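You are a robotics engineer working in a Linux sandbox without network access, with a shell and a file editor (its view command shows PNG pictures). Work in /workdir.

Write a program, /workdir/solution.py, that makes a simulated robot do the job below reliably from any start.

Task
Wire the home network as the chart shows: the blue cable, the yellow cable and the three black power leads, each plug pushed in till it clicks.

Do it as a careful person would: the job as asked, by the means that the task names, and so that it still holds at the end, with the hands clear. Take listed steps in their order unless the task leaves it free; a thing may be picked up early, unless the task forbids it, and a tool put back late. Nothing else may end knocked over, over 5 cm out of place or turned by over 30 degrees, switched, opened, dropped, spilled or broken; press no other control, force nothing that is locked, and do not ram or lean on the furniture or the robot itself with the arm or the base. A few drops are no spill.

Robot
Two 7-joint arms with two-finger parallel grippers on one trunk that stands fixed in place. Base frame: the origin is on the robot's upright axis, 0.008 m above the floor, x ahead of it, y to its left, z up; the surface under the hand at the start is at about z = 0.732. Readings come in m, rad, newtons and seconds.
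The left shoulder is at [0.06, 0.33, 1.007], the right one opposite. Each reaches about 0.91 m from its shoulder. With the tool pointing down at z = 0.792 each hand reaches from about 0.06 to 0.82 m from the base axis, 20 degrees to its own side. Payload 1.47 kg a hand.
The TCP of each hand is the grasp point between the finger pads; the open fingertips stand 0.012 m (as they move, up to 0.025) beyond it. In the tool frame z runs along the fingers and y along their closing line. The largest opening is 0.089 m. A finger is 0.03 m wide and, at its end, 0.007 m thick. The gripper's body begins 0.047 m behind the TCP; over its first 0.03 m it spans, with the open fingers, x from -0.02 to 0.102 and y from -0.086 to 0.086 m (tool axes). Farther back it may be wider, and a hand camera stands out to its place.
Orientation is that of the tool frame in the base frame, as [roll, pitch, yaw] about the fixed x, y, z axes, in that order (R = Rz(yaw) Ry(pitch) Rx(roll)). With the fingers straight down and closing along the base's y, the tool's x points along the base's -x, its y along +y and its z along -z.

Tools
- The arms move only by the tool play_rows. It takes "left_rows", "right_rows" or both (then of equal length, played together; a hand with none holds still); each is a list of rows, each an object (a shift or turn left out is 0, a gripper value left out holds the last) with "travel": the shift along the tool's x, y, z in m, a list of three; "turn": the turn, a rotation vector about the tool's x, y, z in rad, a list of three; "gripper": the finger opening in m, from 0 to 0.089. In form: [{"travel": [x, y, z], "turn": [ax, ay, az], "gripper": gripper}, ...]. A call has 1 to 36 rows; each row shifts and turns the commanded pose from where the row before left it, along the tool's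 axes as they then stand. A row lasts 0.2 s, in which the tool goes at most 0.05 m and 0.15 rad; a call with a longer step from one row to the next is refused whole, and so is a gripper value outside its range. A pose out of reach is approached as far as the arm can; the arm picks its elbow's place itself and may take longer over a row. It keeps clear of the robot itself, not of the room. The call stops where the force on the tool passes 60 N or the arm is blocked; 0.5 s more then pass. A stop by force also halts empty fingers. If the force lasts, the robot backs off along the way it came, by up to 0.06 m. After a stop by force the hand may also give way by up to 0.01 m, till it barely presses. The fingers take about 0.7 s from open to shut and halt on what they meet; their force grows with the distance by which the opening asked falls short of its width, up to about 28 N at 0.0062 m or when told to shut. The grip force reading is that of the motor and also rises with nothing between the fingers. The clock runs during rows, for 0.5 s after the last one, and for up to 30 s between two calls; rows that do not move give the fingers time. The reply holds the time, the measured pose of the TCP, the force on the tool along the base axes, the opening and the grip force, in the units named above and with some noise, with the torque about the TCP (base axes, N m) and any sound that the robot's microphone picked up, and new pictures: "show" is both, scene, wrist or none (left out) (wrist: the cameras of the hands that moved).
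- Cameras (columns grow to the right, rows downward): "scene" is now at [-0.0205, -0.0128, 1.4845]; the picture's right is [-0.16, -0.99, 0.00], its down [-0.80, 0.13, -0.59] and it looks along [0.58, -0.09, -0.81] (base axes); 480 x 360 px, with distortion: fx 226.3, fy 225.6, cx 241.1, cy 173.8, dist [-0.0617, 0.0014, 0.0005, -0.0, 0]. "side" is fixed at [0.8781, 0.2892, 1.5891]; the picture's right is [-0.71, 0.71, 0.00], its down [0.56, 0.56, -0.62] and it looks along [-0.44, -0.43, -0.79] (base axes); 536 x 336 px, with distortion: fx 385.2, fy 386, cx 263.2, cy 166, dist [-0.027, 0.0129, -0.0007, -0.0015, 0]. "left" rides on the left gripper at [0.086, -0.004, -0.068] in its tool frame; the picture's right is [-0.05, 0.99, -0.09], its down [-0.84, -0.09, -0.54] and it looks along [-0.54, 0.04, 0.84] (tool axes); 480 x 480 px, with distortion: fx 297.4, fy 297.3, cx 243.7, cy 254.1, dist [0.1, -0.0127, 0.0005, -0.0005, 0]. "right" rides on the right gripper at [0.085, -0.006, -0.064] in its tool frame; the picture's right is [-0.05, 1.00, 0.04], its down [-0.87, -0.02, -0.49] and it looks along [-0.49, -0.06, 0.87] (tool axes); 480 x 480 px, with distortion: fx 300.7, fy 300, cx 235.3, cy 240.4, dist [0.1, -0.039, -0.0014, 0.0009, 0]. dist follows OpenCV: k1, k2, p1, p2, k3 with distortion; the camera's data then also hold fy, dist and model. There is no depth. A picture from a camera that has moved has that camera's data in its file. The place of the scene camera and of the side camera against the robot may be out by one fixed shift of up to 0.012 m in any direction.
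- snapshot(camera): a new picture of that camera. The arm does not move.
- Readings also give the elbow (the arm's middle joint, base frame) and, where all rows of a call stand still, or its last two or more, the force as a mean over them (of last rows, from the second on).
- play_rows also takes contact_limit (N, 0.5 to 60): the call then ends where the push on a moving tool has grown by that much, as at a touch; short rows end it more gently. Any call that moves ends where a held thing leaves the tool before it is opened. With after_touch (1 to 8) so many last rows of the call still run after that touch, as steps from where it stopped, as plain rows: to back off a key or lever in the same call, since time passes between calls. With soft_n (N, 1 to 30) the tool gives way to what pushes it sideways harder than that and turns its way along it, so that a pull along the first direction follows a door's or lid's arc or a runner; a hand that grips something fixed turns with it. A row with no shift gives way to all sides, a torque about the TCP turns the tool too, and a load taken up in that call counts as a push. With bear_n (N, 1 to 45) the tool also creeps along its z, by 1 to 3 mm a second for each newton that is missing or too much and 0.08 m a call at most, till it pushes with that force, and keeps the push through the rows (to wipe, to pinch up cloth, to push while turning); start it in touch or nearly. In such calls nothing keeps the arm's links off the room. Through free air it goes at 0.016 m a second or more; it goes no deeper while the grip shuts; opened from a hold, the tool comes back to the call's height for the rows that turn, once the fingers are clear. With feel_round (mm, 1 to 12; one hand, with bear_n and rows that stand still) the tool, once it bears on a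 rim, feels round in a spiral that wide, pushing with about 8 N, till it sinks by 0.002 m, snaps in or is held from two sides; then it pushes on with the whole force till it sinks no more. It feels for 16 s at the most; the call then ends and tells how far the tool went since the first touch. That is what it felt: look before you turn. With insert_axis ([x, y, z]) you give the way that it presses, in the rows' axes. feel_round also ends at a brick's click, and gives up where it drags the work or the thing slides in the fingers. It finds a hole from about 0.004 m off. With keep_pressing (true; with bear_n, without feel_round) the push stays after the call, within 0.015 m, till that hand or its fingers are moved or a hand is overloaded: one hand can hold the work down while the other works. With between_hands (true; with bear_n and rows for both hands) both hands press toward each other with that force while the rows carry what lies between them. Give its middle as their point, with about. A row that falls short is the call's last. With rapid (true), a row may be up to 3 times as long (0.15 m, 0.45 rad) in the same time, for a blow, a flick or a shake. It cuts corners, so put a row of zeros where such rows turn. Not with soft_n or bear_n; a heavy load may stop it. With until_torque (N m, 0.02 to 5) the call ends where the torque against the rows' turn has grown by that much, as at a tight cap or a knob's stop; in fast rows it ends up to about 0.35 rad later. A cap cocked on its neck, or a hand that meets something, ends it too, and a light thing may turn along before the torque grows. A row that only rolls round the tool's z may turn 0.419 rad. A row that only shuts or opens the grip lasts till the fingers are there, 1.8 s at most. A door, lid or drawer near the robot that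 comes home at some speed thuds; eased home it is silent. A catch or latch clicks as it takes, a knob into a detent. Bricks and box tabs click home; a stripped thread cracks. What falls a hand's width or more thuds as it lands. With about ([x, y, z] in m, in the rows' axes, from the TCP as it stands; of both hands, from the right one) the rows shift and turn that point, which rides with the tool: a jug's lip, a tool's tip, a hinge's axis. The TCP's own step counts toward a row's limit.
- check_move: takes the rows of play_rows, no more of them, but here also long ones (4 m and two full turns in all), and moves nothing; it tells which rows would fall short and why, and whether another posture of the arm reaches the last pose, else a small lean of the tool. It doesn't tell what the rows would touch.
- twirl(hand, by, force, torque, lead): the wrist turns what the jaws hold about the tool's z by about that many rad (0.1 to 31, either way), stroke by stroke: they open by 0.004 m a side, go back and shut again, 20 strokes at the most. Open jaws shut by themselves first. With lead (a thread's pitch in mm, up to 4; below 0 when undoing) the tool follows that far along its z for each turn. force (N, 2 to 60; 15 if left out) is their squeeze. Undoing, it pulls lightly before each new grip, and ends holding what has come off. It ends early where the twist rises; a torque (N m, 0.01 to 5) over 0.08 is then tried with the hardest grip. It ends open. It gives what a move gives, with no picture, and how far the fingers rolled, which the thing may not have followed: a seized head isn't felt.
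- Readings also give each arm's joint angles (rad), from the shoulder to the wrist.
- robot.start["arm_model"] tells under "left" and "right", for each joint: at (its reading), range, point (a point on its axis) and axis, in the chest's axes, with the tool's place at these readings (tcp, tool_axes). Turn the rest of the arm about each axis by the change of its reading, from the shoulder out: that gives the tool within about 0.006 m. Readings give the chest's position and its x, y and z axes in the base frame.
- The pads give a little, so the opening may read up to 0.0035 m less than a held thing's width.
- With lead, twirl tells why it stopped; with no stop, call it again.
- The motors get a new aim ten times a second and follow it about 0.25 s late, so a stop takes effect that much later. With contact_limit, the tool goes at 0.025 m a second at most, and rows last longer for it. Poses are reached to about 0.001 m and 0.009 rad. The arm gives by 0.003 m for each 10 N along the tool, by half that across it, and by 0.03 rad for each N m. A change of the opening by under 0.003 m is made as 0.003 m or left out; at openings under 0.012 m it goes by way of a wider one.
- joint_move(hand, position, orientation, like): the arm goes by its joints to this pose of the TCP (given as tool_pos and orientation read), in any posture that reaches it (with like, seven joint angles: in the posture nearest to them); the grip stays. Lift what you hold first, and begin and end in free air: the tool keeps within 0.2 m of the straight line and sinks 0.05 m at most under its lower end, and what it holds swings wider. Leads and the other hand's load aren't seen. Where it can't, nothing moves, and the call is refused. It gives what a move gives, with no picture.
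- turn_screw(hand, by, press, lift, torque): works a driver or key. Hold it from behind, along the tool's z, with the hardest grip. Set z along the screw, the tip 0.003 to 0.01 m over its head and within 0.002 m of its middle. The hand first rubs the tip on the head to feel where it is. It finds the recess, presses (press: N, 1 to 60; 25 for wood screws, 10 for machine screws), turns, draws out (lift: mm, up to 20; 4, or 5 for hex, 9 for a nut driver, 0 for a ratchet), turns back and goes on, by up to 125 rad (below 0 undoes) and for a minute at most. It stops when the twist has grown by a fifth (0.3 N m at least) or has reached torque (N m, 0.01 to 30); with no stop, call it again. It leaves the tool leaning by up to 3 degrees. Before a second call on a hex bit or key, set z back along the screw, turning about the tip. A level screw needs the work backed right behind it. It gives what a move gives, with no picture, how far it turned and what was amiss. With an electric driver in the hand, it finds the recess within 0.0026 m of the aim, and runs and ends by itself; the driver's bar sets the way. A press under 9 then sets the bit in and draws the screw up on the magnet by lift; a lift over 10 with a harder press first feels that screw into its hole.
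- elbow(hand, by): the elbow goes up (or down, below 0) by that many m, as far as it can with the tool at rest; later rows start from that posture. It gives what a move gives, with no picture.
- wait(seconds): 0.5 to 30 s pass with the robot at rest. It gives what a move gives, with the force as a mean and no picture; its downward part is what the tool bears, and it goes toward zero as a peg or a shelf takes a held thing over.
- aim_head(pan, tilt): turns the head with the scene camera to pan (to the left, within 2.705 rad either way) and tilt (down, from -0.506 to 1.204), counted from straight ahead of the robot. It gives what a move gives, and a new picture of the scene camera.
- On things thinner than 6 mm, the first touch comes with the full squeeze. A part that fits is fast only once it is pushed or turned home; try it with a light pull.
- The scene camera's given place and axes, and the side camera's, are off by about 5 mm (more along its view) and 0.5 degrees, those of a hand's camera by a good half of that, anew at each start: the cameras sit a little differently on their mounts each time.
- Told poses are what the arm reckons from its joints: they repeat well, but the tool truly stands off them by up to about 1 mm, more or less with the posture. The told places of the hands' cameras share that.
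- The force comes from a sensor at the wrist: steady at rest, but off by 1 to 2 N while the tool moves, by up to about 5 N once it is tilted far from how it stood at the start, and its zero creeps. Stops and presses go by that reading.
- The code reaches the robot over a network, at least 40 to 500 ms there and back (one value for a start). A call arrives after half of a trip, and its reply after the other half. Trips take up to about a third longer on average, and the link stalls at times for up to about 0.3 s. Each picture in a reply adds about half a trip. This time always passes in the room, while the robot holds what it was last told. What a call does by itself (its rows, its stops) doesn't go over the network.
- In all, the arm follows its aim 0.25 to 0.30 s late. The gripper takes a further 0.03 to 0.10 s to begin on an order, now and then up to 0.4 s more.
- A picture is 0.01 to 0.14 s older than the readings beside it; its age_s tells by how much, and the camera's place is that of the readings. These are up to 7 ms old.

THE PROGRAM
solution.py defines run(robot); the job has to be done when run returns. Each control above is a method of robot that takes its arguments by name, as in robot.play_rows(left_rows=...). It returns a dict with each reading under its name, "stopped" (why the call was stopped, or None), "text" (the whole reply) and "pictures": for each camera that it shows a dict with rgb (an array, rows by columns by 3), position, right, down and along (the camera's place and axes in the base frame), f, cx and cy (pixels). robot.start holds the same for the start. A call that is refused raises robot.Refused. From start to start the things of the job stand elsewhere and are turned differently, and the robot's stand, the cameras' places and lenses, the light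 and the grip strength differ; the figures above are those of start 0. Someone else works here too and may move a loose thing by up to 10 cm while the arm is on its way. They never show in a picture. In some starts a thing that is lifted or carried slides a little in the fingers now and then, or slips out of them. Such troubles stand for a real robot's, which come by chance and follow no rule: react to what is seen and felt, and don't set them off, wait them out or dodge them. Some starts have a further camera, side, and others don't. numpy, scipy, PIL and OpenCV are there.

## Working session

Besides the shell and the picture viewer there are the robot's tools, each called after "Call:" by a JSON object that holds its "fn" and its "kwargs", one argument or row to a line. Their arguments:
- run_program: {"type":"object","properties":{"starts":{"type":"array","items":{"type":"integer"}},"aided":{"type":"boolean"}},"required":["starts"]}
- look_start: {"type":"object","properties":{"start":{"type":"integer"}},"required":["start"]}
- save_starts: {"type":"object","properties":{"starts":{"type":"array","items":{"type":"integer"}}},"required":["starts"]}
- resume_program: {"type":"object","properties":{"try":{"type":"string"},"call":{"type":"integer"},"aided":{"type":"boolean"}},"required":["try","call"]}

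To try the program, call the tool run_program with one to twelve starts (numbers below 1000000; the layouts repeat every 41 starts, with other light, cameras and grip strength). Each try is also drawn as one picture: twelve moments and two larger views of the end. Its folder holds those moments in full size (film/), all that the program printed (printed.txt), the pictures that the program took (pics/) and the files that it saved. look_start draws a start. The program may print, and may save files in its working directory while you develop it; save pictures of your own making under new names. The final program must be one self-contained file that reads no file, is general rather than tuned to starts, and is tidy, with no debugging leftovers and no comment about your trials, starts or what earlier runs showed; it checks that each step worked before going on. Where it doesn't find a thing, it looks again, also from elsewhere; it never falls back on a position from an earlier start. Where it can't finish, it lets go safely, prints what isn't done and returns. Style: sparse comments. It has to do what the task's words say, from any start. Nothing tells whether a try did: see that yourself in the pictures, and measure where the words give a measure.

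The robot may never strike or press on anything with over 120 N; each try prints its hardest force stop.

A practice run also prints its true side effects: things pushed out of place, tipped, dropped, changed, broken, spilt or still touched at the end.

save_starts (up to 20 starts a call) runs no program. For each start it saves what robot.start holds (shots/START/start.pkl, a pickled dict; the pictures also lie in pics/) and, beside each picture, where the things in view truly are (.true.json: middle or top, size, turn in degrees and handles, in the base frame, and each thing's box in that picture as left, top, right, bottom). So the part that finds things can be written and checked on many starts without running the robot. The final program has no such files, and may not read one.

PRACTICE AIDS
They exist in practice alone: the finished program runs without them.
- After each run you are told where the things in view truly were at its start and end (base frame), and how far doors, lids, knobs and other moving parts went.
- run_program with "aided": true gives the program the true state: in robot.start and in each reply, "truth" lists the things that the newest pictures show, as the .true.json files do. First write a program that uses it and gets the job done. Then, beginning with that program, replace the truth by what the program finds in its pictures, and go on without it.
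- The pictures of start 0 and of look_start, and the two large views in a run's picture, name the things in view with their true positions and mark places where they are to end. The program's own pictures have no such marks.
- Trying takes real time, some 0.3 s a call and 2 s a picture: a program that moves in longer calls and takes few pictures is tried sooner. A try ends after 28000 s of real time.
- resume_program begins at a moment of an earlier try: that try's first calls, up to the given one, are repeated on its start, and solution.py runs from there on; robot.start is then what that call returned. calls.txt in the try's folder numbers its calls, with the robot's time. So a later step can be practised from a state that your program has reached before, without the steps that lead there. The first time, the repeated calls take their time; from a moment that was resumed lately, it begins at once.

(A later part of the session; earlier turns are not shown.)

```bash
cd /workdir/dev && cat p6_plan.py
```

```text
# ---------------------------------------------------------------- planning

CARRY_HEIGHT = 0.065
PINCH = 0.018       # the opening for taking a cord


@dataclass
class Hold:
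    """A plug in a hand: its tip in the tool frame, and the hand's tilt and extra yaw when the plug is level."""
    hand: str
    plug: Plug
    tip: np.ndarray
    tilt: float
    turn: float
    firm: bool
    on_edge: bool

    def at(self, tip, yaw, lean=0.0):
        return stance(tip, yaw + self.turn, self.tilt, lean, of=self.tip)


def in_room(points, stances):
    """Tool frame points for each of several stances."""
    return np.einsum('nij,kj->nki', tool_axes(*stances[:, 3:].T), points) + stances[:, None, :3]


def backed(one, by):
    return np.r_[one[:3] - by * tool_axes(*one[3:])[:, 2], one[3:]]


def moved(one, by):
    return np.r_[one[:3] + by, one[3:]]


def within_wrist(hand, bench, stances):
    """The same finger positions, with the hand turned half round where the wrist needs that."""
    yaw = wrap(stances[:, 3] - bench.yaw)
    flip = SIDE[hand] * yaw < -0.5
    turned = np.c_[stances[:, :3], bench.yaw + yaw + flip * np.pi * SIDE[hand], stances[:, 4:]]
    turned[flip, 4:] *= -1
    return turned


def hand_outline(opening):
    profile = [(0.015, 0.007, 0), (0.0155, 0.012, 0.016), (0.0175, 0.015, 0.03), (0.018, 0.019, 0.046),
               (0.018, 0.033, 0.061), (0.018, 0.04, 0.072)]
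    fingers = [lattice([-x, 0, x], [-opening / 2 - y, opening / 2 + y], [TIP[2] - back]) for x, y, back in profile]
    return np.concatenate(fingers + [lattice([-0.028, 0.028], [-0.065, 0, 0.065], [-0.047]),
                                     lattice([0.065, 0.105], [-0.025, 0.025], [-0.047, -0.09]),
                                     lattice([-0.07, 0.05], [-0.05, 0.05], [-0.1])])


def clearance(bench, taken, stances, opening, device_top=0.074):
    """How far the hand stays from the devices, the aerials, the chart and the plugs in the taken sockets."""
    along, out, up = bench.coordinates(in_room(hand_outline(opening), stances))
    blocks = [(-0.06, 0.76, 0.002, device_top), (0.53, 0.75, -0.06, 0.2), (0.0, 0.72, -0.115, 0.3)]
    blocks += [(s - 0.008, s + 0.008, 0.042, 0.052) for s in taken]
    gaps = [np.max([first - along, along - last, out - front, up - top], 0) for first, last, front, top in blocks]
    return np.min(gaps, (0, 2))


def clutter(views, stances, inner, opening):
    """The share of the fingertips' way, down and shut, that something seems to lie in."""
    across = np.linspace(inner, opening / 2 + 0.008, 6)
    points = lattice(span(0.016, 0.002), np.r_[across, -across], TIP[2] - np.array([0.0005, 0.004, 0.008]))
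    blocked = ramp(occupied(views, in_room(points, stances)), 0.4, 0.75)
    return blocked.reshape(len(stances), -1, 3).max(2).mean(1)


def plug_grasps(plug, floor, opening):
    """Stances that take a plug by its sides; how much of a side the pad covers; whether they leave its end free."""
    half, axes = np.array(plug.kind.half), plug_axes(np.r_[plug.pose[:5], 0])
    shift, tilt, lean, lift = lattice([-0.007, -0.011, -0.016, -0.02, 0, 0.007, 0.013, 0.019],
                                      [0.12, 0.04, 0.25, 0.4, -0.2, -0.4], span(0.3, 0.1), [0.0015, 0.0055]).T
    tool = tool_axes(plug.pose[3], tilt, lean)
    down = tool_axes(plug.pose[3], 0 * tilt, lean)[:, :, 2]
    tips = plug.place + shift[:, None] * axes[:, 0]
    lowest = tips[:, 2] - 0.0145 * np.abs(tool[:, 2, 0]) - (opening / 2 + 0.007) * np.abs(tool[:, 2, 1])
    tips = tips + down * np.minimum((lowest - floor - lift) / -down[:, 2], half[2] + 0.002)[:, None]
    side = plug.place + lattice(np.linspace(-1, 1, 15), [0], np.linspace(-0.93, 0.93, 12)) * half @ axes.T
    x, _, z = np.einsum('nki,nij->jnk', side - tips[:, None], tool)
    covered = ((np.abs(x) < 0.015) & (z < -0.0005)).mean(1)
    level = tilt - plug.pose[4]
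    ready = (shift < -0.005) & (level > 0) & (level < 0.48) & (np.abs(lean) < 0.15) & (covered > 0.3)
    return np.c_[tips - tool @ TIP, np.full_like(tilt, plug.pose[3]), tilt, lean], covered, ready


def cord_grasps(hand, bench, spots):
    """Stances that pinch a cord on the table at spots given as rows of x, y, z and the cord's heading."""
    return within_wrist(hand, bench, np.c_[spots[:, :2], np.full(len(spots), bench.table + TIP[2]),
                                           spots[:, 3] + np.pi, np.zeros((len(spots), 2))])


def crowding(views, poses):
    """How much lies where plugs at these poses (x, y, z, yaw) and the fingers round them would be."""
    patch = lattice(span(0.039, 0.003), span(0.03, 0.003), [0])
    weight = np.exp(-(patch[:, 0] / 0.034) ** 4 - (patch[:, 1] / 0.024) ** 4)
    shown = seen(views, 'any', placed(patch, poses))
    return np.where(np.isfinite(shown).any(0), ramp(known_mean(shown), 0.1, 0.6), 0.5) @ weight / weight.sum()


def under_cord(bench, plug, points, margin=0.0):
    """Which points the plug's cord may come to lie on when it is plugged in."""
    socket = -SOCKET_Y[plug.socket]
    first, last = sorted((socket, (socket + bench.coordinates(plug.place)[0]) / 2))
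    along, out, _ = bench.coordinates(points)
    return np.max([first - 0.06 - along, along - last - 0.06, out - 0.19], 0) < margin
```

```bash
cd /workdir/dev && sed -n 1,420p p7_job.py
```

```text
# ---------------------------------------------------------------- the job

class Wiring:
    def __init__(self, robot):
        self.arms = Arms(robot)
        self.bench = None
        self.sockets = np.zeros((len(SOCKET_Y), 3))
        self.links = []
        self.plugs = [Plug(colour, end=end) for colour in ['black'] * 3 + ['yellow', 'blue'] for end in HANDS]
        self.leads = Leads(self.plugs)
        self.views, self.mirages, self.visits, self.grasps = [], [], [], []
        self.hold, self.pops = None, 0

    # ---- getting about

    def camera(self, hand, along, out, up, tilt):
        return stance(self.bench.point(along, out, up), self.bench.yaw, tilt, of=self.arms.eye[hand])

    def aside(self, hand):
        return self.camera(hand, 0.35 - SIDE[hand] * 0.55, 0.24, 0.29, 0.0)

    def over(self, hand, goal, height=0.115):
        """A way to the goal that keeps the hand high, and away from the devices while it turns."""
        start, ends = self.arms.now[hand], []
        turning = abs(goal[3] - start[3]) > 0.3
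        for one in (start, goal):
            _, out, up = self.bench.coordinates(one[:3])
            high = moved(one, UP * max(0, height - up))
            ends.append([high, moved(high, self.bench.out * max(0, 0.09 - out) * turning)])
        way = [start] + ends[0] + ends[1][::-1] + [goal]
        return [b for a, b in zip(way, way[1:]) if np.abs(a - b).max() > 0.001][:-1] + [goal]

    def look(self, goals):
        if not self.arms.move({hand: self.over(hand, goal) for hand, goal in goals.items()}, opening=OPEN, look=True):
            for hand, goal in goals.items():
                self.arms.guarded(hand, self.over(hand, goal), 0.02, 15)
        return [paint(self.arms.view(hand), self.bench) for hand in goals]

    def look_closely(self, hand, point):
        """Three views of a point, by this hand if it reaches far enough."""
        along, out, up = self.bench.coordinates(point)

        def goals():
            return [self.camera(hand, along + SIDE[hand] * aside, max(out + nearer, 0.075), up + 0.188, tilt)
                    for aside, nearer, tilt in ((-0.07, 0.08, -0.05), (0.07, 0.08, -0.05), (0, -0.02, -0.22))]
        if self.arms.stretch(hand, np.array(goals())).max() > 1.03:
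            hand = self.nearest_hand(point)
        self.park(OTHER[hand])
        return [self.look({hand: goal})[0] for goal in goals()]

    def park(self, *hands):
        ways = {hand: self.over(hand, self.aside(hand)) for hand in hands
                if np.abs(self.aside(hand) - self.arms.now[hand]).max() > 0.03}
        if ways:
            self.arms.move(ways)

    def withdraw(self, hand):
        start = backed(self.arms.now[hand], 0.035)
        up = self.bench.coordinates(start[:3])[2]
        self.arms.move({hand: [start, moved(start, UP * max(0.005, 0.115 - up))]}, step=0.02)

    def taken(self):
        return [self.bench.coordinates(self.sockets[plug.socket])[0] for plug in self.plugs if plug.seated]

    def nearest_hand(self, point):
        return min(HANDS, key=lambda hand: np.linalg.norm(point - self.arms.shoulder[hand]))

    # ---- getting to know the place

    def find_devices(self):
        for hand in HANDS:
            self.arms.ease(hand, 0.5)
        for x, y, z, tilt in ((0.36, 0.25, 1.04, 0.1), (0.42, 0.2, 1.08, 0.15), (0.32, 0.3, 1.1, 0.1)):
            self.arms.move({hand: [stance(np.array([x, SIDE[hand] * y - 0.03, z]), 0.0, tilt)] for hand in HANDS},
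                           opening=OPEN, look=True)
            for hand in HANDS:
                self.arms.calibrate(hand)
            row, match = find_row([self.arms.view(hand) for hand in HANDS])
            dbg('row', row, match)
            if match > 0.25:
                self.bench = Bench(row, row[2] - SOCKET_HEIGHT)
                if self.measure_sockets():
                    return
        raise Stuck('the devices were not found')

    def measure_sockets(self):
        matches = np.zeros(len(SOCKET_Y))
        for devices in ((0, 2), (1, 3)):
            readings = {hand: [] for hand in HANDS}
            for aside, *rest in ((-0.04, 0.15, 0.14, 0.42), (0, 0.105, 0.195, 0.1), (0.04, 0.15, 0.14, 0.42)):
                self.look({hand: self.camera(hand, aside - SOCKET_Y[SOCKET_DEVICE == device].mean(), *rest)
                           for hand, device in zip(HANDS, devices)})
                for hand in HANDS:
                    self.arms.calibrate(hand)
                    readings[hand].append(self.arms.reading)
            for hand, device in zip(HANDS, devices):
                views, own = [self.arms.view(hand, reading) for reading in readings[hand]], SOCKET_DEVICE == device
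                self.sockets[own], matches[own] = find_sockets(views, self.bench.row, device)
        x, y, z = self.sockets.T
        line = np.polyfit(y, x, 1)
        dbg('sockets', matches, (np.polyval(line, y) - x) * 1000, (z - z.mean()) * 1000, np.diff(y) * -1000)
        if matches.mean() < 0.7 or np.abs(np.polyval(line, y) - x).max() > 0.004 or np.ptp(z) > 0.007:
            return False
        row = np.array([np.polyval(line, y[0]), y[0], z.mean(), -np.arctan(line[0])])
        self.bench = Bench(row, row[2] - SOCKET_HEIGHT)
        return True

    def read_links(self):
        readings = []
        for hand, along, out in (('left', 0.3, 0.15), ('left', 0.38, 0.17), ('left', 0.24, 0.13),
                                 ('right', 0.46, 0.13), ('right', 0.38, 0.15), ('right', 0.32, 0.19)):
            self.park(OTHER[hand])
            links = read_chart(self.look({hand: self.camera(hand, along, out, 0.27, 0.85)})[0], self.bench.row)
            dbg('chart', links)
            if links:
                readings.append(sorted(links, key=lambda link: link[1:]))
                if readings.count(readings[-1]) > 1:
                    break
        if not readings:
            raise Stuck('the chart could not be read')
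        self.links = max(readings, key=readings.count)

    def touch_table(self):
        """Finds the table's height with the fingers, at a bare spot for each hand."""
        heights = []
        for hand in HANDS:
            self.park(OTHER[hand])
            spots = self.bench.point(*lattice(0.35 - SIDE[hand] * np.arange(0.1, 0.38, 0.02),
                                              np.arange(0.07, 0.25, 0.01), [0]).T)
            spot = spots[crowding(self.views, np.c_[spots, np.full(len(spots), self.bench.yaw)]).argmin()]
            down = stance(spot, self.bench.yaw, of=TIP)
            self.arms.move({hand: self.over(hand, moved(down, UP * 0.025))}, opening=0.015)
            self.arms.guarded(hand, [moved(down, UP * 0.005)], 0.004, 5)
            if not self.arms.guarded(hand, [moved(down, UP * -0.007)], 0.001, 3.5):
                heights.append(self.arms.now[hand][2] - TIP[2] - 0.0006)
            dbg('touch', hand, heights, self.bench.table, self.arms.reading[hand + '_contact_force'])
            self.withdraw(hand)
        heights = [h for h in heights if abs(h - self.bench.table) < 0.005 and h < min(heights) + 0.0022]
        if heights:
            self.bench = Bench(self.bench.row, np.mean(heights))

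    # ---- finding plugs

    def loose(self, colour=None):
        return [plug for plug in self.plugs if not plug.seated and colour in (None, plug.colour)]

    def survey(self):
        """Looks over the table, checks the seated plugs and finds the loose ones."""
        bench, self.views, widened = self.bench, [], False
        for aside, *rest in ((0.35, 0.27, 0.27, -0.15), (0.15, 0.27, 0.27, -0.15),
                             (0.15, 0.21, 0.25, 0.05), (0.35, 0.21, 0.25, 0.05)):
            self.views += self.look({hand: self.camera(hand, 0.35 - SIDE[hand] * aside, *rest) for hand in HANDS})
        self.check_seats()
        for colour in filter(self.loose, KINDS):
            plugs, found = self.loose(colour), []
            for least, *region in SEARCHES:
                if sum(one.match > 0.5 for one in found) < len(plugs):
                    if region[0] > 0 and not widened:
                        self.views, widened = self.views + self.look({'right': self.aside('right')}), True
                    found = distinct(found + [
                        one for one in find_plugs(self.views, colour, bench.grid(*region))
                        if one.match > min(0.7, least + 0.2 * count_near(self.mirages, one.place, 0.008))])
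            for pair in follow(plugs, found, bench):
                dbg('MIX', [tell(self, p) for p in pair])
                self.leads.mix(*pair)
            dbg('survey', colour, np.round([f.match for f in found[:9]], 2), [tell(self, p) for p in plugs])
        for plug in self.loose():
            if plug.home is None and plug.match:
                plug.home = bench.coordinates(plug.place)[0]
        self.leads.check_lengths()
        for hand in HANDS:
            self.arms.ease(hand)

    def check_seats(self):
        """After the sound of a plug coming out, sees which socket is empty."""
        shown = {plug: in_socket(self.views, self.bench, plug.colour, self.sockets[plug.socket])
                 for plug in self.plugs if plug.seated}
        for plug in sorted(shown, key=shown.get)[:self.arms.sounds.count('pop') - self.pops]:
            dbg('UNSEATED', plug.socket, {p.socket: round(v, 2) for p, v in shown.items()})
            plug.seated = shown[plug] > 0.3
        self.pops = self.arms.sounds.count('pop')

    def inspect(self, hand, plug):
        """Measures a plug from close by. Returns the views, or None if it isn't where it was."""
        along, out, up = self.bench.coordinates(plug.place)
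        up = up if plug.match else 0.007
        views = self.look_closely(hand, self.bench.point(along, out, up))
        near = span(0.016, 0.002)
        found = find_plugs(views, plug.colour, self.bench.point(along + near, out + near[:, None], up), close=True)
        found = [one for one in found if one.match > 0.3 and plug is min(
            self.loose(plug.colour), key=lambda known: np.linalg.norm(one.place - known.place) if known.home else 1)]
        if not found:
            dbg('inspect: none')
            self.mirages.append(plug.place)
            return None
        best = max(found, key=lambda one: one.match - 20 * np.linalg.norm((one.place - plug.place)[:2]))
        raw = best.pose.copy()  # dbg
        settle(views, self.bench, best)
        plug.pose, plug.match = best.pose, best.match
        dbg('inspect', tell(self, plug, True), 'raw', round((raw[2] - self.bench.table) * 1000, 1), raw[4:])
        return views

    def haul_up(self, colour):
        """Draws back a cord of this colour that runs over the table's edge. Tells whether there was one."""
        edge = np.r_[lattice([-0.092], np.arange(0.0, 0.296, 0.002), [0.003]),
                     lattice(np.arange(-0.092, 0.85, 0.002), [0.296], [0.003])]
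        spots = self.bench.point(*edge.T)
        shown = known_mean(seen(self.views, colour, spots)) * (np.abs(edge[:, 0] - 0.8) > 0.015)
        for plug in self.loose(colour):
            if plug.match:
                shown[np.linalg.norm(spots - plug.place, axis=1) < 0.1] = 0
        k = shown.argmax()
        dbg('haul', colour, edge[k], shown[k])
        if shown[k] > 0.4:
            inward = unit(self.bench.point(MIDDLE, 0.05, 0.003) - spots[k])
            self.drag(colour, np.r_[spots[k], np.arctan2(inward[1], inward[0])], spots[k] + 0.15 * inward, 1.5)
        return shown[k] > 0.4

    # ---- taking and laying down

    def reaches_socket(self, hand, plug, yaw, tilt):
        mouth = self.sockets[plug.socket] + self.bench.out * 0.012
        at = np.array([stance(mouth, *pair, of=TIP) for pair in np.broadcast(yaw, tilt)])
        return (self.arms.stretch(hand, at) < 1) & (clearance(self.bench, [], at, 0.015, 0.0) > 0)

    def hand_for(self, plug):
        """The hand that best reaches both the plug and its socket, else the one nearest the plug."""
        effort = {}
        for hand in HANDS:
            stretch = self.arms.stretch(hand, stance(plug.place, plug.pose[3], 0.25, of=TIP))
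            if stretch < 1 and self.reaches_socket(hand, plug, self.bench.yaw, 0.25)[0]:
                effort[hand] = stretch + (SIDE[hand] * wrap(plug.pose[3] - self.bench.yaw) < -0.5)
        return min(effort, key=effort.get) if effort else self.nearest_hand(plug.place)

    def plan_grasp(self, hand, plug, views, to_use):
        """The best stance for taking the plug, the opening, whether it suits the socket, and how cluttered it is."""
        opening = 2 * plug.kind.half[1] + 0.011
        up = self.bench.coordinates(plug.place)[2]
        floor = up - plug.kind.half[2] if up > 0.06 else 0.0
        stances, covered, ready = plug_grasps(plug, self.bench.table + floor, opening)
        stances = within_wrist(hand, self.bench, stances)
        gap = clearance(self.bench, self.taken(), stances, opening, floor - 0.006 if floor else 0.074)
        able = (gap > 0.002) & (covered > 0.14) & (self.arms.stretch(hand, stances) < 1.015)
        if not able.any():
            return None
        stances, covered, ready, gap = stances[able], covered[able], ready[able], gap[able]
        ready &= self.reaches_socket(hand, plug, stances[:, 3] - wrap(plug.pose[3] - self.bench.yaw), stances[:, 4])
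        blocked = clutter(views, stances, plug.kind.half[1] + 0.0025, opening)
        cost = (8 * blocked - covered + 0.5 * np.abs(stances[:, 5]) + 0.2 * np.abs(np.abs(stances[:, 4]) - 0.12)
                + 0.7 * (to_use & ~ready) + 30 * np.maximum(0, 0.008 - gap)
                + 0.3 * count_near(self.grasps, stances[:, :3], 0.007))
        k = cost.argmin()
        dbg('grasp', stances[k, 3:], 'cov %.2f ready %d blocked %.3f gap %.3f' % (covered[k], ready[k], blocked[k], gap[k]))
        return stances[k], opening, bool(ready[k]), blocked[k]

    def fetch(self, plug, to_use):
        """Takes a plug in hand; where it can't be got at, shifts it instead. Tells whether it is held."""
        unsure, misses = len(self.leads.partners(plug)) > 1, count_near(self.visits, plug.place, 0.012)
        hand = self.hand_for(plug) if to_use and not unsure and not misses else self.nearest_hand(plug.place)
        dbg('FETCH' if to_use else 'SHIFT', hand, tell(self, plug), 'socket', plug.socket, 'tries', plug.tries, 'unsure' * unsure)
        views = self.inspect(hand, plug)
        if not views:
            return False
        grasp = self.plan_grasp(hand, plug, views, to_use)
        self.visits.append(plug.place)
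        if not grasp:
            if misses % 2 or not self.shove(plug):
                self.tow(plug, views, 0.3)
        elif misses % 3 != (0 if grasp[3] > 0.13 else 2) or not self.tow(plug, views, 0.14):
            if self.pick(hand, plug, *grasp[:3]) and unsure and hand == plug.end:
                self.tug()
        return self.hold is not None

    def pick(self, hand, plug, goal, opening, ready):
        arms = self.arms
        self.park(OTHER[hand])
        if not arms.move({hand: self.over(hand, backed(goal, 0.042))}, step=0.03, opening=opening, look=True):
            self.withdraw(hand)
            return False
        view = paint(arms.view(hand), self.bench)
        pose, match = climb(lambda poses: outline_match([view], plug.colour, poses, 0.0015),
                            plug.pose, [0.0007, 0.0007, 0, 0.03, 0, 0], 1)
        dbg('hover', match, (pose - plug.pose)[:4] * 1000)
        if match < 0.4 * plug.match or np.linalg.norm(pose[:3] - plug.place) > 0.004:
            dbg('MOVED', match, (pose - plug.pose)[:4] * 1000)
            self.withdraw(hand)
            return False
        if arms.guarded(hand, [backed(goal, 0.014)], 0.005, 6):
            arms.guarded(hand, [goal], 0.002, 5)
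        short = np.linalg.norm(arms.now[hand][:3] - goal[:3])
        spare = arms.grip(hand, 0) - 2 * plug.kind.half[1] if short < 0.005 else -1
        self.grasps.append(goal[:3])
        dbg('pick short %.4f spare %.4f' % (short, spare), arms.reading[hand + '_contact_force'], arms.reading[hand + '_grasp_force'])
        round_nose = plug.colour == 'black'
        square = -0.0009 < spare < 0.0016 or round_nose and 0.004 < spare < 0.0052
        if not square and abs(spare) > 0.003:
            arms.grip(hand, opening)
            self.withdraw(hand)
            return False
        plug.pose[2] = max(plug.pose[2], self.bench.table + plug.kind.half[2] + spare / 2)
        point, tool = tool_pose(arms.reading, hand)
        axis = plug.axis @ tool
        self.hold = Hold(hand, plug, (plug.tip - point) @ tool * [1, 0, 1], np.arctan(-axis[2] / axis[0]),
                         np.pi * SIDE[hand] * (axis[0] > 0), ready and square and short < 0.003,
                         not round_nose and spare <= -0.0009)
        arms.guarded(hand, [backed(arms.now[hand], 0.028)], 0.008, 12)
        return self.holding()

    def holding(self):
        if self.hold and self.arms.opening(self.hold.hand) < 0.009:
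            dbg('LOST', self.arms.opening(self.hold.hand))
            self.release()
        return self.hold is not None

    def release(self):
        hand, kind, self.hold = self.hold.hand, self.hold.plug.kind, None
        self.arms.grip(hand, 2 * kind.half[1] + 0.011)
        self.withdraw(hand)

    def held(self):
        """The held plug's tip and yaw; its pose is brought up to date."""
        hold, now = self.hold, self.arms.now[self.hold.hand]
        tip, yaw, kind = now[:3] + tool_axes(*now[3:]) @ hold.tip, now[3] - hold.turn, hold.plug.kind
        hold.plug.pose = np.r_[tip - heading(yaw) * (kind.half[0] + kind.nose), yaw, 0, 0]
        return tip, yaw

    def carry(self, *goals):
        """Carries the held plug through the stances; if its cord catches, tries once more from higher up."""
        hand = self.hold.hand
        for height, force in ((CARRY_HEIGHT, 9), (2 * CARRY_HEIGHT, 9)):
            way = self.over(hand, goals[0], height + self.hold.tip[2]) + list(goals[1:])
            arrived = self.arms.guarded(hand, way, 0.03, force)
            self.held()
            if not self.holding() or arrived:
                return self.hold is not None
            dbg('SNAG', tell(self, self.hold.plug), self.arms.reading[hand + '_contact_force'])
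        return False

    def lay_down(self, clear_of=None):
        """Lays the held plug on a bare spot: out of another plug's way, else where a hand can go on to its socket."""
        hold, bench = self.hold, self.bench
        plug, yaw = hold.plug, self.held()[1]
        along, out, turn = lattice(np.arange(-0.03, 0.77, 0.015), np.arange(0.08, 0.255, 0.01), span(0.5, 0.5)).T
        yaws = bench.yaw + np.clip((yaw - bench.yaw) * (not hold.on_edge) + turn, -1.9, 1.9)
        places = bench.point(along, out, 0.003)
        tips = places + heading(yaws) * (plug.kind.half[0] + plug.kind.nose) + UP * (plug.kind.half[2] - 0.0025)
        stances = np.c_[tips - tool_axes(yaws + hold.turn, hold.tilt) @ hold.tip, yaws + hold.turn,
                        np.tile([hold.tilt, 0], (len(yaws), 1))]
        way = places - plug.place
        cost = np.linalg.norm(way, axis=1) + np.maximum(0, -way @ plug.axis) / 2 + 0.06 * np.abs(turn)
        cost += 10 * np.maximum(0, self.arms.stretch(hold.hand, stances) - 0.96)
        cost += SIDE[hold.hand] * (stances[:, 3] - bench.yaw) < -0.5
        cost += hold.on_edge * (out < 0.13)
        if clear_of:
            cost += under_cord(bench, clear_of, places, 0.025)
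        else:
            cost += 10 * np.maximum(0, self.arms.stretch(self.nearest_hand(self.sockets[plug.socket]), stances) - 0.88)
        for other in self.leads.partners(plug):
            if other.match:
                taut = np.linalg.norm(places - other.place, axis=1) - plug.kind.length
                cost += 10 * np.maximum(0, taut + 0.06) if other.seated else np.maximum(0, taut)
        best = np.argsort(cost)[:700]
        crowd = crowding(self.views, np.c_[places, yaws][best])
        k = best[(cost[best] + 4 * crowd).argmin()]
        dbg('lay down', along[k], out[k], yaws[k], 'crowd', crowd[(cost[best] + 4 * crowd).argmin()])
        if self.carry(moved(stances[k], UP * 0.02)):
            if hold.on_edge:
                self.roll_over()
            else:
                self.arms.guarded(hold.hand, [stances[k]], 0.003, 4)
        if self.hold:
            self.set_down()

    def roll_over(self):
        """Leans the hand, now this way and now that, so that a plug taken on edge comes to lie on its broad side."""
        hold, (tip, yaw) = self.hold, self.held()
        goals = np.array([hold.at(tip + UP * 0.03, yaw, lean * (-1) ** hold.plug.tries) for lean in (-1.1, 1.1)])
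        able = (self.arms.stretch(hold.hand, goals) < 1.02) & (clearance(self.bench, self.taken(), goals, 0.026) > 0.01)
        if able.any():
            self.arms.guarded(hold.hand, [goals[able.argmax()]], 0.02, 12)
        dbg('ROLLED', able, self.arms.now[hold.hand])

    def set_down(self):
        """Lowers the held plug onto whatever is under it and lets go."""
        hand = self.hold.hand
        drop = self.held()[0][2] - self.bench.table - self.hold.plug.kind.half[2]
        if drop > 0.012:
            self.arms.guarded(hand, [moved(self.arms.now[hand], -UP * drop)], 0.003, 4)
            self.held()
        self.release()

    # ---- shifting a plug that can't be got at

    def tow(self, plug, close_views, longest):
        """Drags a plug to a freer place by its cord. Tells whether there was a place to take the cord."""
        bench, views = self.bench, close_views + self.views
        cord = trace_cord(views, bench, plug, longest)[2:]
        if not len(cord):
            return False
        hand = self.nearest_hand(plug.place)
        stances = cord_grasps(hand, bench, cord)
        leash = np.linalg.norm(cord[:, :3] - plug.place, axis=1)
        cost = leash + 2 * clutter(views, stances + np.r_[UP * 0.002, 0, 0, 0], plug.kind.cord + 0.004, PINCH)
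        cost += clearance(bench, self.taken(), stances, PINCH) < 0.004
        cost += (bench.coordinates(cord[:, :3])[1] > 0.295) | (self.arms.stretch(hand, stances) > 1.01)
        k = cost.argmin()
        dbg('tow cord', len(cord), 'leash', leash[k], 'cost', cost[k], bench.coordinates(cord[k, :3]))
        if cost[k] > 0.6:
            return False
        way = cord[k, :3] - plug.place
        turn, travel = lattice(span(1.2, 0.1), np.arange(0.04, 0.095, 0.01)).T
        yaws = np.arctan2(way[1], way[0]) + turn
        places = np.r_[plug.place[:2], bench.table + 0.003] + heading(yaws) * travel[:, None]
        ends = places + heading(yaws) * leash[k]
        along, out, _ = bench.coordinates(ends)
        cost = (travel + 0.03 * np.abs(turn) + 1.5 * crowding(views, np.c_[places, yaws])
                + 4 * np.maximum(0, 0.075 - bench.coordinates(places)[1])
                + 10 * np.maximum(0, np.maximum(np.abs(out - 0.15) - 0.08, np.abs(along - 0.35) - 0.39)))
```

```bash
cd /workdir/dev && sed -n 420,650p p7_job.py; cat wrap.py
```

```text
                + 10 * np.maximum(0, np.maximum(np.abs(out - 0.15) - 0.08, np.abs(along - 0.35) - 0.39)))
        j = cost.argmin()
        dbg('tow to', bench.coordinates(places[j]), along[j], out[j], turn[j], cost[j])
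        return self.drag(plug.colour, cord[k], ends[j])

    def drag(self, colour, spot, goal, swing=0.3):
        """Pinches a cord near the spot (x, y, z, heading) and draws it to the goal. Tells whether it got at it."""
        bench, arms, hand = self.bench, self.arms, self.nearest_hand(spot[:3])
        spot, match = fit_cord(self.look_closely(hand, spot[:3]), bench, colour, spot, swing)
        pinch = cord_grasps(hand, bench, spot[None])[0]
        dbg('cord', bench.coordinates(spot[:3]), spot[3], match)
        if match < 0.35 or clearance(bench, self.taken(), pinch[None], PINCH)[0] < 0:
            return False
        way = goal - spot[:3]
        yaw = pinch[3] + wrap(np.arctan2(way[1], way[0]) - spot[3]) / 2
        end = np.r_[goal[:2], pinch[2] + 0.015, bench.yaw + SIDE[hand] * max(-0.5, SIDE[hand] * (yaw - bench.yaw)), 0, 0]
        if arms.move({hand: self.over(hand, backed(pinch, 0.04))}, step=0.03, opening=PINCH):
            if arms.guarded(hand, [backed(pinch, 0.004)], 0.004, 6):
                arms.guarded(hand, [backed(pinch, -0.003)], 0.001, 3.5)
            arms.move({hand: [backed(arms.now[hand], 0.0003)]})
            width = arms.grip(hand, 0)
            dbg('pinch', width, arms.now[hand][2] - pinch[2], arms.reading[hand + '_contact_force'])
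            if width > 0.0015:
                arms.guarded(hand, [backed(pinch, 0.015), end], 0.012, 8)
                arms.guarded(hand, [backed(arms.now[hand], -0.008)], 0.004, 5)
            arms.grip(hand, PINCH + 0.006)
        self.withdraw(hand)
        return True

    def shove(self, plug):
        """Pushes a plug that lies beside the plank by its tip, so that its cord bows out. Tells whether it could."""
        bench, arms, hand = self.bench, self.arms, self.nearest_hand(plug.place)
        along, out, _ = bench.coordinates(plug.tip)
        toward = -np.sign(plug.axis @ bench.along)
        way = [stance(bench.point(along + toward * on, max(out, 0.0175) + away, 0.003), bench.yaw, 0.1, of=TIP)
               for on, away in ((-0.017, 0.003), (-0.013, 0), (-0.001, 0), (0.035, 0.01), (0.07, 0.02))]
        if out > 0.04 or abs(plug.axis @ bench.along) < 0.6 or clearance(bench, self.taken(), np.array(way), 0).min() < -0.003:
            return False
        dbg('shove')
        self.park(OTHER[hand])
        if arms.move({hand: self.over(hand, backed(way[0], 0.09))}, step=0.03, opening=0):
            arms.guarded(hand, way[:2], 0.003, 5)
            high = arms.now[hand][2] - way[0][2]
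            if high < 0.004:
                arms.guarded(hand, [moved(one, UP * high) for one in way[2:]], 0.004, 8)
        self.withdraw(hand)
        return True

    # ---- telling the black leads apart

    def tug(self):
        """Draws the held plug outward, while the other hand watches, till it shows which far plug is on its cord."""
        bench, hold, leads = self.bench, self.hold, self.leads
        plug, watcher, length = hold.plug, OTHER[hold.hand], hold.plug.kind.length
        others = [other for other in self.loose(plug.colour) if other.end != plug.end and other.match]
        middle = np.mean([bench.coordinates(other.place)[0] for other in others] + [0.35 - SIDE[watcher] * 0.3])
        grid = bench.grid(middle - 0.28, middle + 0.28, 0.004, 0.32, 0.007)

        def watch():
            if others:
                follow(others, find_plugs([paint(self.arms.view(watcher), bench)], plug.colour, grid), bench, 0.04)
            return {other: other.place for other in others if other.match}
        self.look({watcher: self.camera(watcher, middle, 0.28, 0.32, 0.05)})
        before = watch()
        tip, yaw = self.held()
        along, out, _ = bench.coordinates(tip)
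        yaw += wrap(bench.yaw + SIDE[hold.hand] * np.pi / 2 - yaw)
        far = [other.place for other in leads.partners(plug) if other.home]
        outward = -SIDE[hold.hand]
        for tip in bench.point(np.arange(along, 0.35 + outward * 0.54, outward * 0.02), max(out, 0.08), 0.035):
            if far and np.linalg.norm(far - tip, axis=1).max() < length - 0.02:
                continue
            arrived = self.arms.guarded(hold.hand, [hold.at(tip, yaw)], 0.01, 6)
            self.held()
            if not self.holding():
                return
            now = watch()
            leads.check_lengths()
            taut = [other for other in leads.partners(plug)
                    if other.match and np.linalg.norm(other.place - plug.place) > length - 0.045]
            came = {other: (now[other] - before[other]) @ bench.along * outward for other in now if other in before}
            drawn = [other for other in taut if (came.get(other, 0) > 0.045 if arrived else other.seated)]
            dbg('tug', arrived, tell(self, plug), [(tell(self, o), round(came.get(o, 0) * 1000), round(np.linalg.norm(o.place - plug.place) * 1000)) for o in others], len(leads.orders))
            if len(drawn) == 1:
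                leads.join(plug, drawn[0])
            if not arrived or len(leads.partners(plug)) == 1:
                dbg('PAIRS', [(tell(self, a), tell(self, b)) for a, b in leads.pairs()[:3]], len(leads.orders))
                return

    # ---- plugging in

    def insert(self):
        """Pushes the held plug into its socket till it clicks, and lets go. Keeps hold of it if it doesn't."""
        arms, bench, hold = self.arms, self.bench, self.hold
        hand, plug, mouth = hold.hand, hold.plug, self.sockets[hold.plug.socket]

        def at(out, up=0.0):
            return hold.at(mouth + bench.out * out + UP * up, bench.yaw)

        def depth():
            return (mouth - self.held()[0]) @ bench.out

        def push(force, step):
            further = plug.kind.nose - depth() + 0.003 + force * 0.0004
            arms.guarded(hand, [moved(arms.now[hand], -bench.out * further)], step, force)
            dbg('push', force, 'depth %.1f' % (depth() * 1000), (arms.now[hand] - at(0))[1:] * 1000, arms.opening(hand))

        def feel():
            arms.call('play_rows', **{hand + '_rows': [{}] * 3}, bear_n=14, feel_round=6, about=hold.tip.tolist(),
                      insert_axis=(-bench.out @ tool_axes(*at(0)[3:])).tolist())
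            dbg('FEEL', 'depth %.1f' % (depth() * 1000), (arms.now[hand] - at(0))[1:] * 1000, arms.opening(hand))
            if not clicked() and np.abs(arms.now[hand] - at(0))[3:].max() > 0.03:
                arms.guarded(hand, [hold.at(self.held()[0], bench.yaw)], 0.002, 20)

        def clicked():
            return arms.sounds.count('snap') > clicks
        if not hold.firm or not self.reaches_socket(hand, plug, *at(0)[3:5])[0]:
            return
        if not self.carry(at(0.08, 0.02), at(0.012, 0.018), at(0.008)):
            return
        dbg('before', tell(self, plug, True))
        clicks = arms.sounds.count('snap')
        for rise in (None, 0.0, 0.003, -0.003):
            arms.guarded(hand, [at(0.003, rise or 0.0)], 0.003, 25)
            if rise is None:
                push(14, 0.002)
            else:
                feel()
            for force in (28, 46):
                if not clicked() and depth() > 0.002:
                    push(force, 0.001)
            if clicked():
                plug.seated = True
                dbg('SEATED', plug.socket)
                self.release()
            if not self.holding():
                return
            slipped = depth() > plug.kind.nose + 0.004
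            arms.move({hand: [moved(arms.now[hand], bench.out * (depth() + 0.004))]}, step=0.003)
            if slipped:
                break
        arms.move({hand: [at(0.03)]}, step=0.005)
        self.holding()

    # ---- the whole job

    def assign(self):
        """Gives each plug its socket: the leads go to the links in their order along the row."""
        free = [link for link in self.links if not any(p.seated and p.socket in link[1:] for p in self.plugs)]
        for left, right in sorted(self.leads.pairs(), key=lambda pair: pair[1].home or 1):
            seated = {plug.socket for plug in (left, right) if plug.seated}
            link = next(one for one in (self.links if seated else free) if one[0] == left.colour and seated <= set(one))
            free = [one for one in free if one != link]
            left.socket, right.socket = link[1:]

    def turn(self, plug):
        """The order of work. Plugs that cross over go early, while the cords they may catch on are slack."""
        link = next(link for link in self.links if plug.socket in link[1:])
        side = int(-SOCKET_Y[list(link[1:])].mean() > MIDDLE)
        crosses = plug.end != HANDS[side]
        return side if crosses and plug.colour == 'black' else 2 + 2 * side + crosses

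    def in_the_way(self, plug):
        return [other for other in self.loose() if other is not plug and plug.match and other.match
                and other.shifts < 3 and under_cord(self.bench, plug, other.place)]

    def stranded(self):
        """The plugs that lie against the plank or are about to go over the table's edge."""
        places = {plug: self.bench.coordinates(plug.place) for plug in self.loose() if plug.match and plug.shifts < 5}
        return [plug for plug, (along, out, _) in places.items() if along < -0.09 or not 0.03 < out < 0.3]

    def urgency(self, plug):
        rivals = sum(self.turn(other) == self.turn(plug) for other in self.in_the_way(plug))
        return plug.tries // 5, self.turn(plug), rivals, self.bench.coordinates(plug.place)[1] if plug.match else 1

    def step(self):
        """Gets the next plug one step on."""
        self.assign()
        plug = min(self.loose(), key=self.urgency)
        socket, others = plug.socket, self.stranded()[:1] or self.in_the_way(plug)
        if others:
            other = min(others, key=lambda one: one.shifts)
            other.shifts += 1
            if self.fetch(other, False):
                self.lay_down(None if other is plug else plug)
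            return
        plug.tries += 1 if plug.match else 3
        if not plug.match and (self.haul_up(plug.colour) or plug.pose is None):
            return
        if self.fetch(plug, True):
            self.assign()
            if plug.socket == socket and len(self.leads.partners(plug)) == 1:
                self.insert()
        if self.hold:
            self.lay_down()

    def work(self):
        self.find_devices()
        self.read_links()
        self.survey()
        self.touch_table()
        for _ in range(50):
            self.step()
            self.survey()
            if all(plug.tries >= 15 for plug in self.loose()):
                return

    def finish(self):
        if self.hold:
            self.set_down()
        if self.bench:
            self.park(*HANDS)


def run(robot):
    job = Wiring(robot)
    for part in (job.work, job.finish):
        try:
            part()
        except (Stuck, robot.Refused) as reason:
            print('Stopped:', reason)
    for plug in job.loose():
        print('Not done: a %s plug is not plugged in' % plug.colour)


import pickle as _pk, time as _tm, traceback as _tb
_run = run
class _Proxy:
    def __init__(s, robot):
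        s._r = robot; s.start = robot.start; s.Refused = robot.Refused; s.t0 = _tm.time(); s.n = 0; s.t = 0; s.truth = {}
        s.f = open('log.pks', 'wb'); s._put('start', {}, robot.start)
    def _put(s, name, k, r):
        r = dict(r)
        r['pictures'] = {c: {**p, 'rgb': cv2.imencode('.jpg', p['rgb'][..., ::-1], [1, 96, cv2.IMWRITE_JPEG_SAMPLING_FACTOR, cv2.IMWRITE_JPEG_SAMPLING_FACTOR_444])[1], 'jpg': 1} for c, p in (r.get('pictures') or {}).items()}
        if r.get('truth'): s.truth[s.n] = r['truth']
        tag = '/'.join(f.name for f in _tb.extract_stack()[-8:-2] if f.name not in ('call', 'move', 'run', '<module>', 'view', 'work', 'step'))
        _pk.dump((tag, name, r, k), s.f); s.f.flush()
    def __getattr__(s, name):
        def f(**k):
            r = getattr(s._r, name)(**k); s.n += 1; s._put(name, k, r); s.t = r.get('t', s.t)
            if r.get('heard'): dbg('HEARD', r['heard'])
            if r.get('stopped') and 'changed by as much' not in r['stopped']: dbg('STOP', r['stopped'][:170])
            if name == 'joint_move': dbg('JOINT_MOVE')
            for l in r['text'].split('\n'):
                if 'out of reach' in l: dbg('SHORT', l[:250])
            return r
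        return f
def tell(job, p, fine=False):
    if p.pose is None: return None
    s, d, h = job.bench.coordinates(p.place) * 1000
    o = '%s%d(%d,%d,%d,%d m%.2f' % (p.colour[2], job.plugs.index(p), s, d, h, np.degrees(wrap(p.pose[3] - job.bench.yaw)), p.match)
    T = [t for n, ts in _P.truth.items() if n > _P.n - (1 if fine else 4) for t in ts if 'plug' in t['name'] and p.colour in t['name']]
    if T:
        t = min(T, key=lambda t: np.linalg.norm(t['centre'] - p.place)); a = heading(np.radians(t['yaw'] + 90))
        e = (p.place - t['centre'] + a * .0015 * (p.colour != 'black')) * 1000; ay = np.degrees(wrap(p.pose[3] - np.radians(t['yaw'] + 90)))
        if fine or np.linalg.norm(e) > 8 or abs(ay) > 20: o += ' %s %.1f %.1f %.1f %d t%d' % ('e' if np.linalg.norm(e) < 3 and abs(ay) < 6 else 'ERR', e @ a, np.cross(a, e)[2], e[2], ay, t['tilt'])
    return o + ')'
def dbg(*a):
    with np.printoptions(precision=3, suppress=True, linewidth=400):
        print('[c%d t%.0f r%.0f]' % (_P.n, _P.t, _tm.time() - _P.t0), *[round(float(x), 4) if isinstance(x, float) else x for x in a], flush=True, file=_D)
_step = Wiring.step
def _logged_step(job):
    with open('state.pks', 'ab') as f:
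        _pk.dump((_P.n, job.bench.row, job.bench.table, job.sockets, job.links, job.arms.shift, job.arms.eye, dict(job.arms.now),
                  [dict(vars(p)) for p in job.plugs]), f)
    if _tm.time() - _P.t0 > _LIMIT: raise Stuck('dev time limit')
    try:
        return _step(job)
    except (Stuck, _P.Refused):
        raise
    except Exception:
        dbg('CRASH', _tb.format_exc()); _P.crashes = getattr(_P, '__dict__').get('crashes', 0) + 1
        if _P.crashes > 2: raise Stuck('crashes')
        if job.hold: job.set_down()
Wiring.step = _logged_step
_LIMIT = 3300
def _experiment():
    pick, turn, done = Wiring.pick, Wiring.turn, {}
    def forced(job, hand, plug, *a):
        ok = pick(job, hand, plug, *a)
        if ok and plug.colour != 'black':
            done[plug] = done.get(plug, 0) + (9 if job.hold.on_edge else 1)
            if done[plug] <= 3: job.hold.on_edge, job.hold.firm = True, False
            if done[plug] < 20: plug.tries = 0
        return ok
    Wiring.pick = forced
    Wiring.turn = lambda job, plug: {10: -4, 1: -3, 2: -2, 4: -1}.get(plug.socket, turn(job, plug))
    Wiring.in_the_way = lambda job, plug: []
def run(robot):
    global _P, _D
    _D = open('dbg.txt', 'w'); _P = _Proxy(robot)
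    if abs(robot.start['left_tool_pos'][0] - 0.3731) < 0.0003: _experiment()
    _run(_P)
    print('real time %.0f' % (_tm.time() - _P.t0))
```

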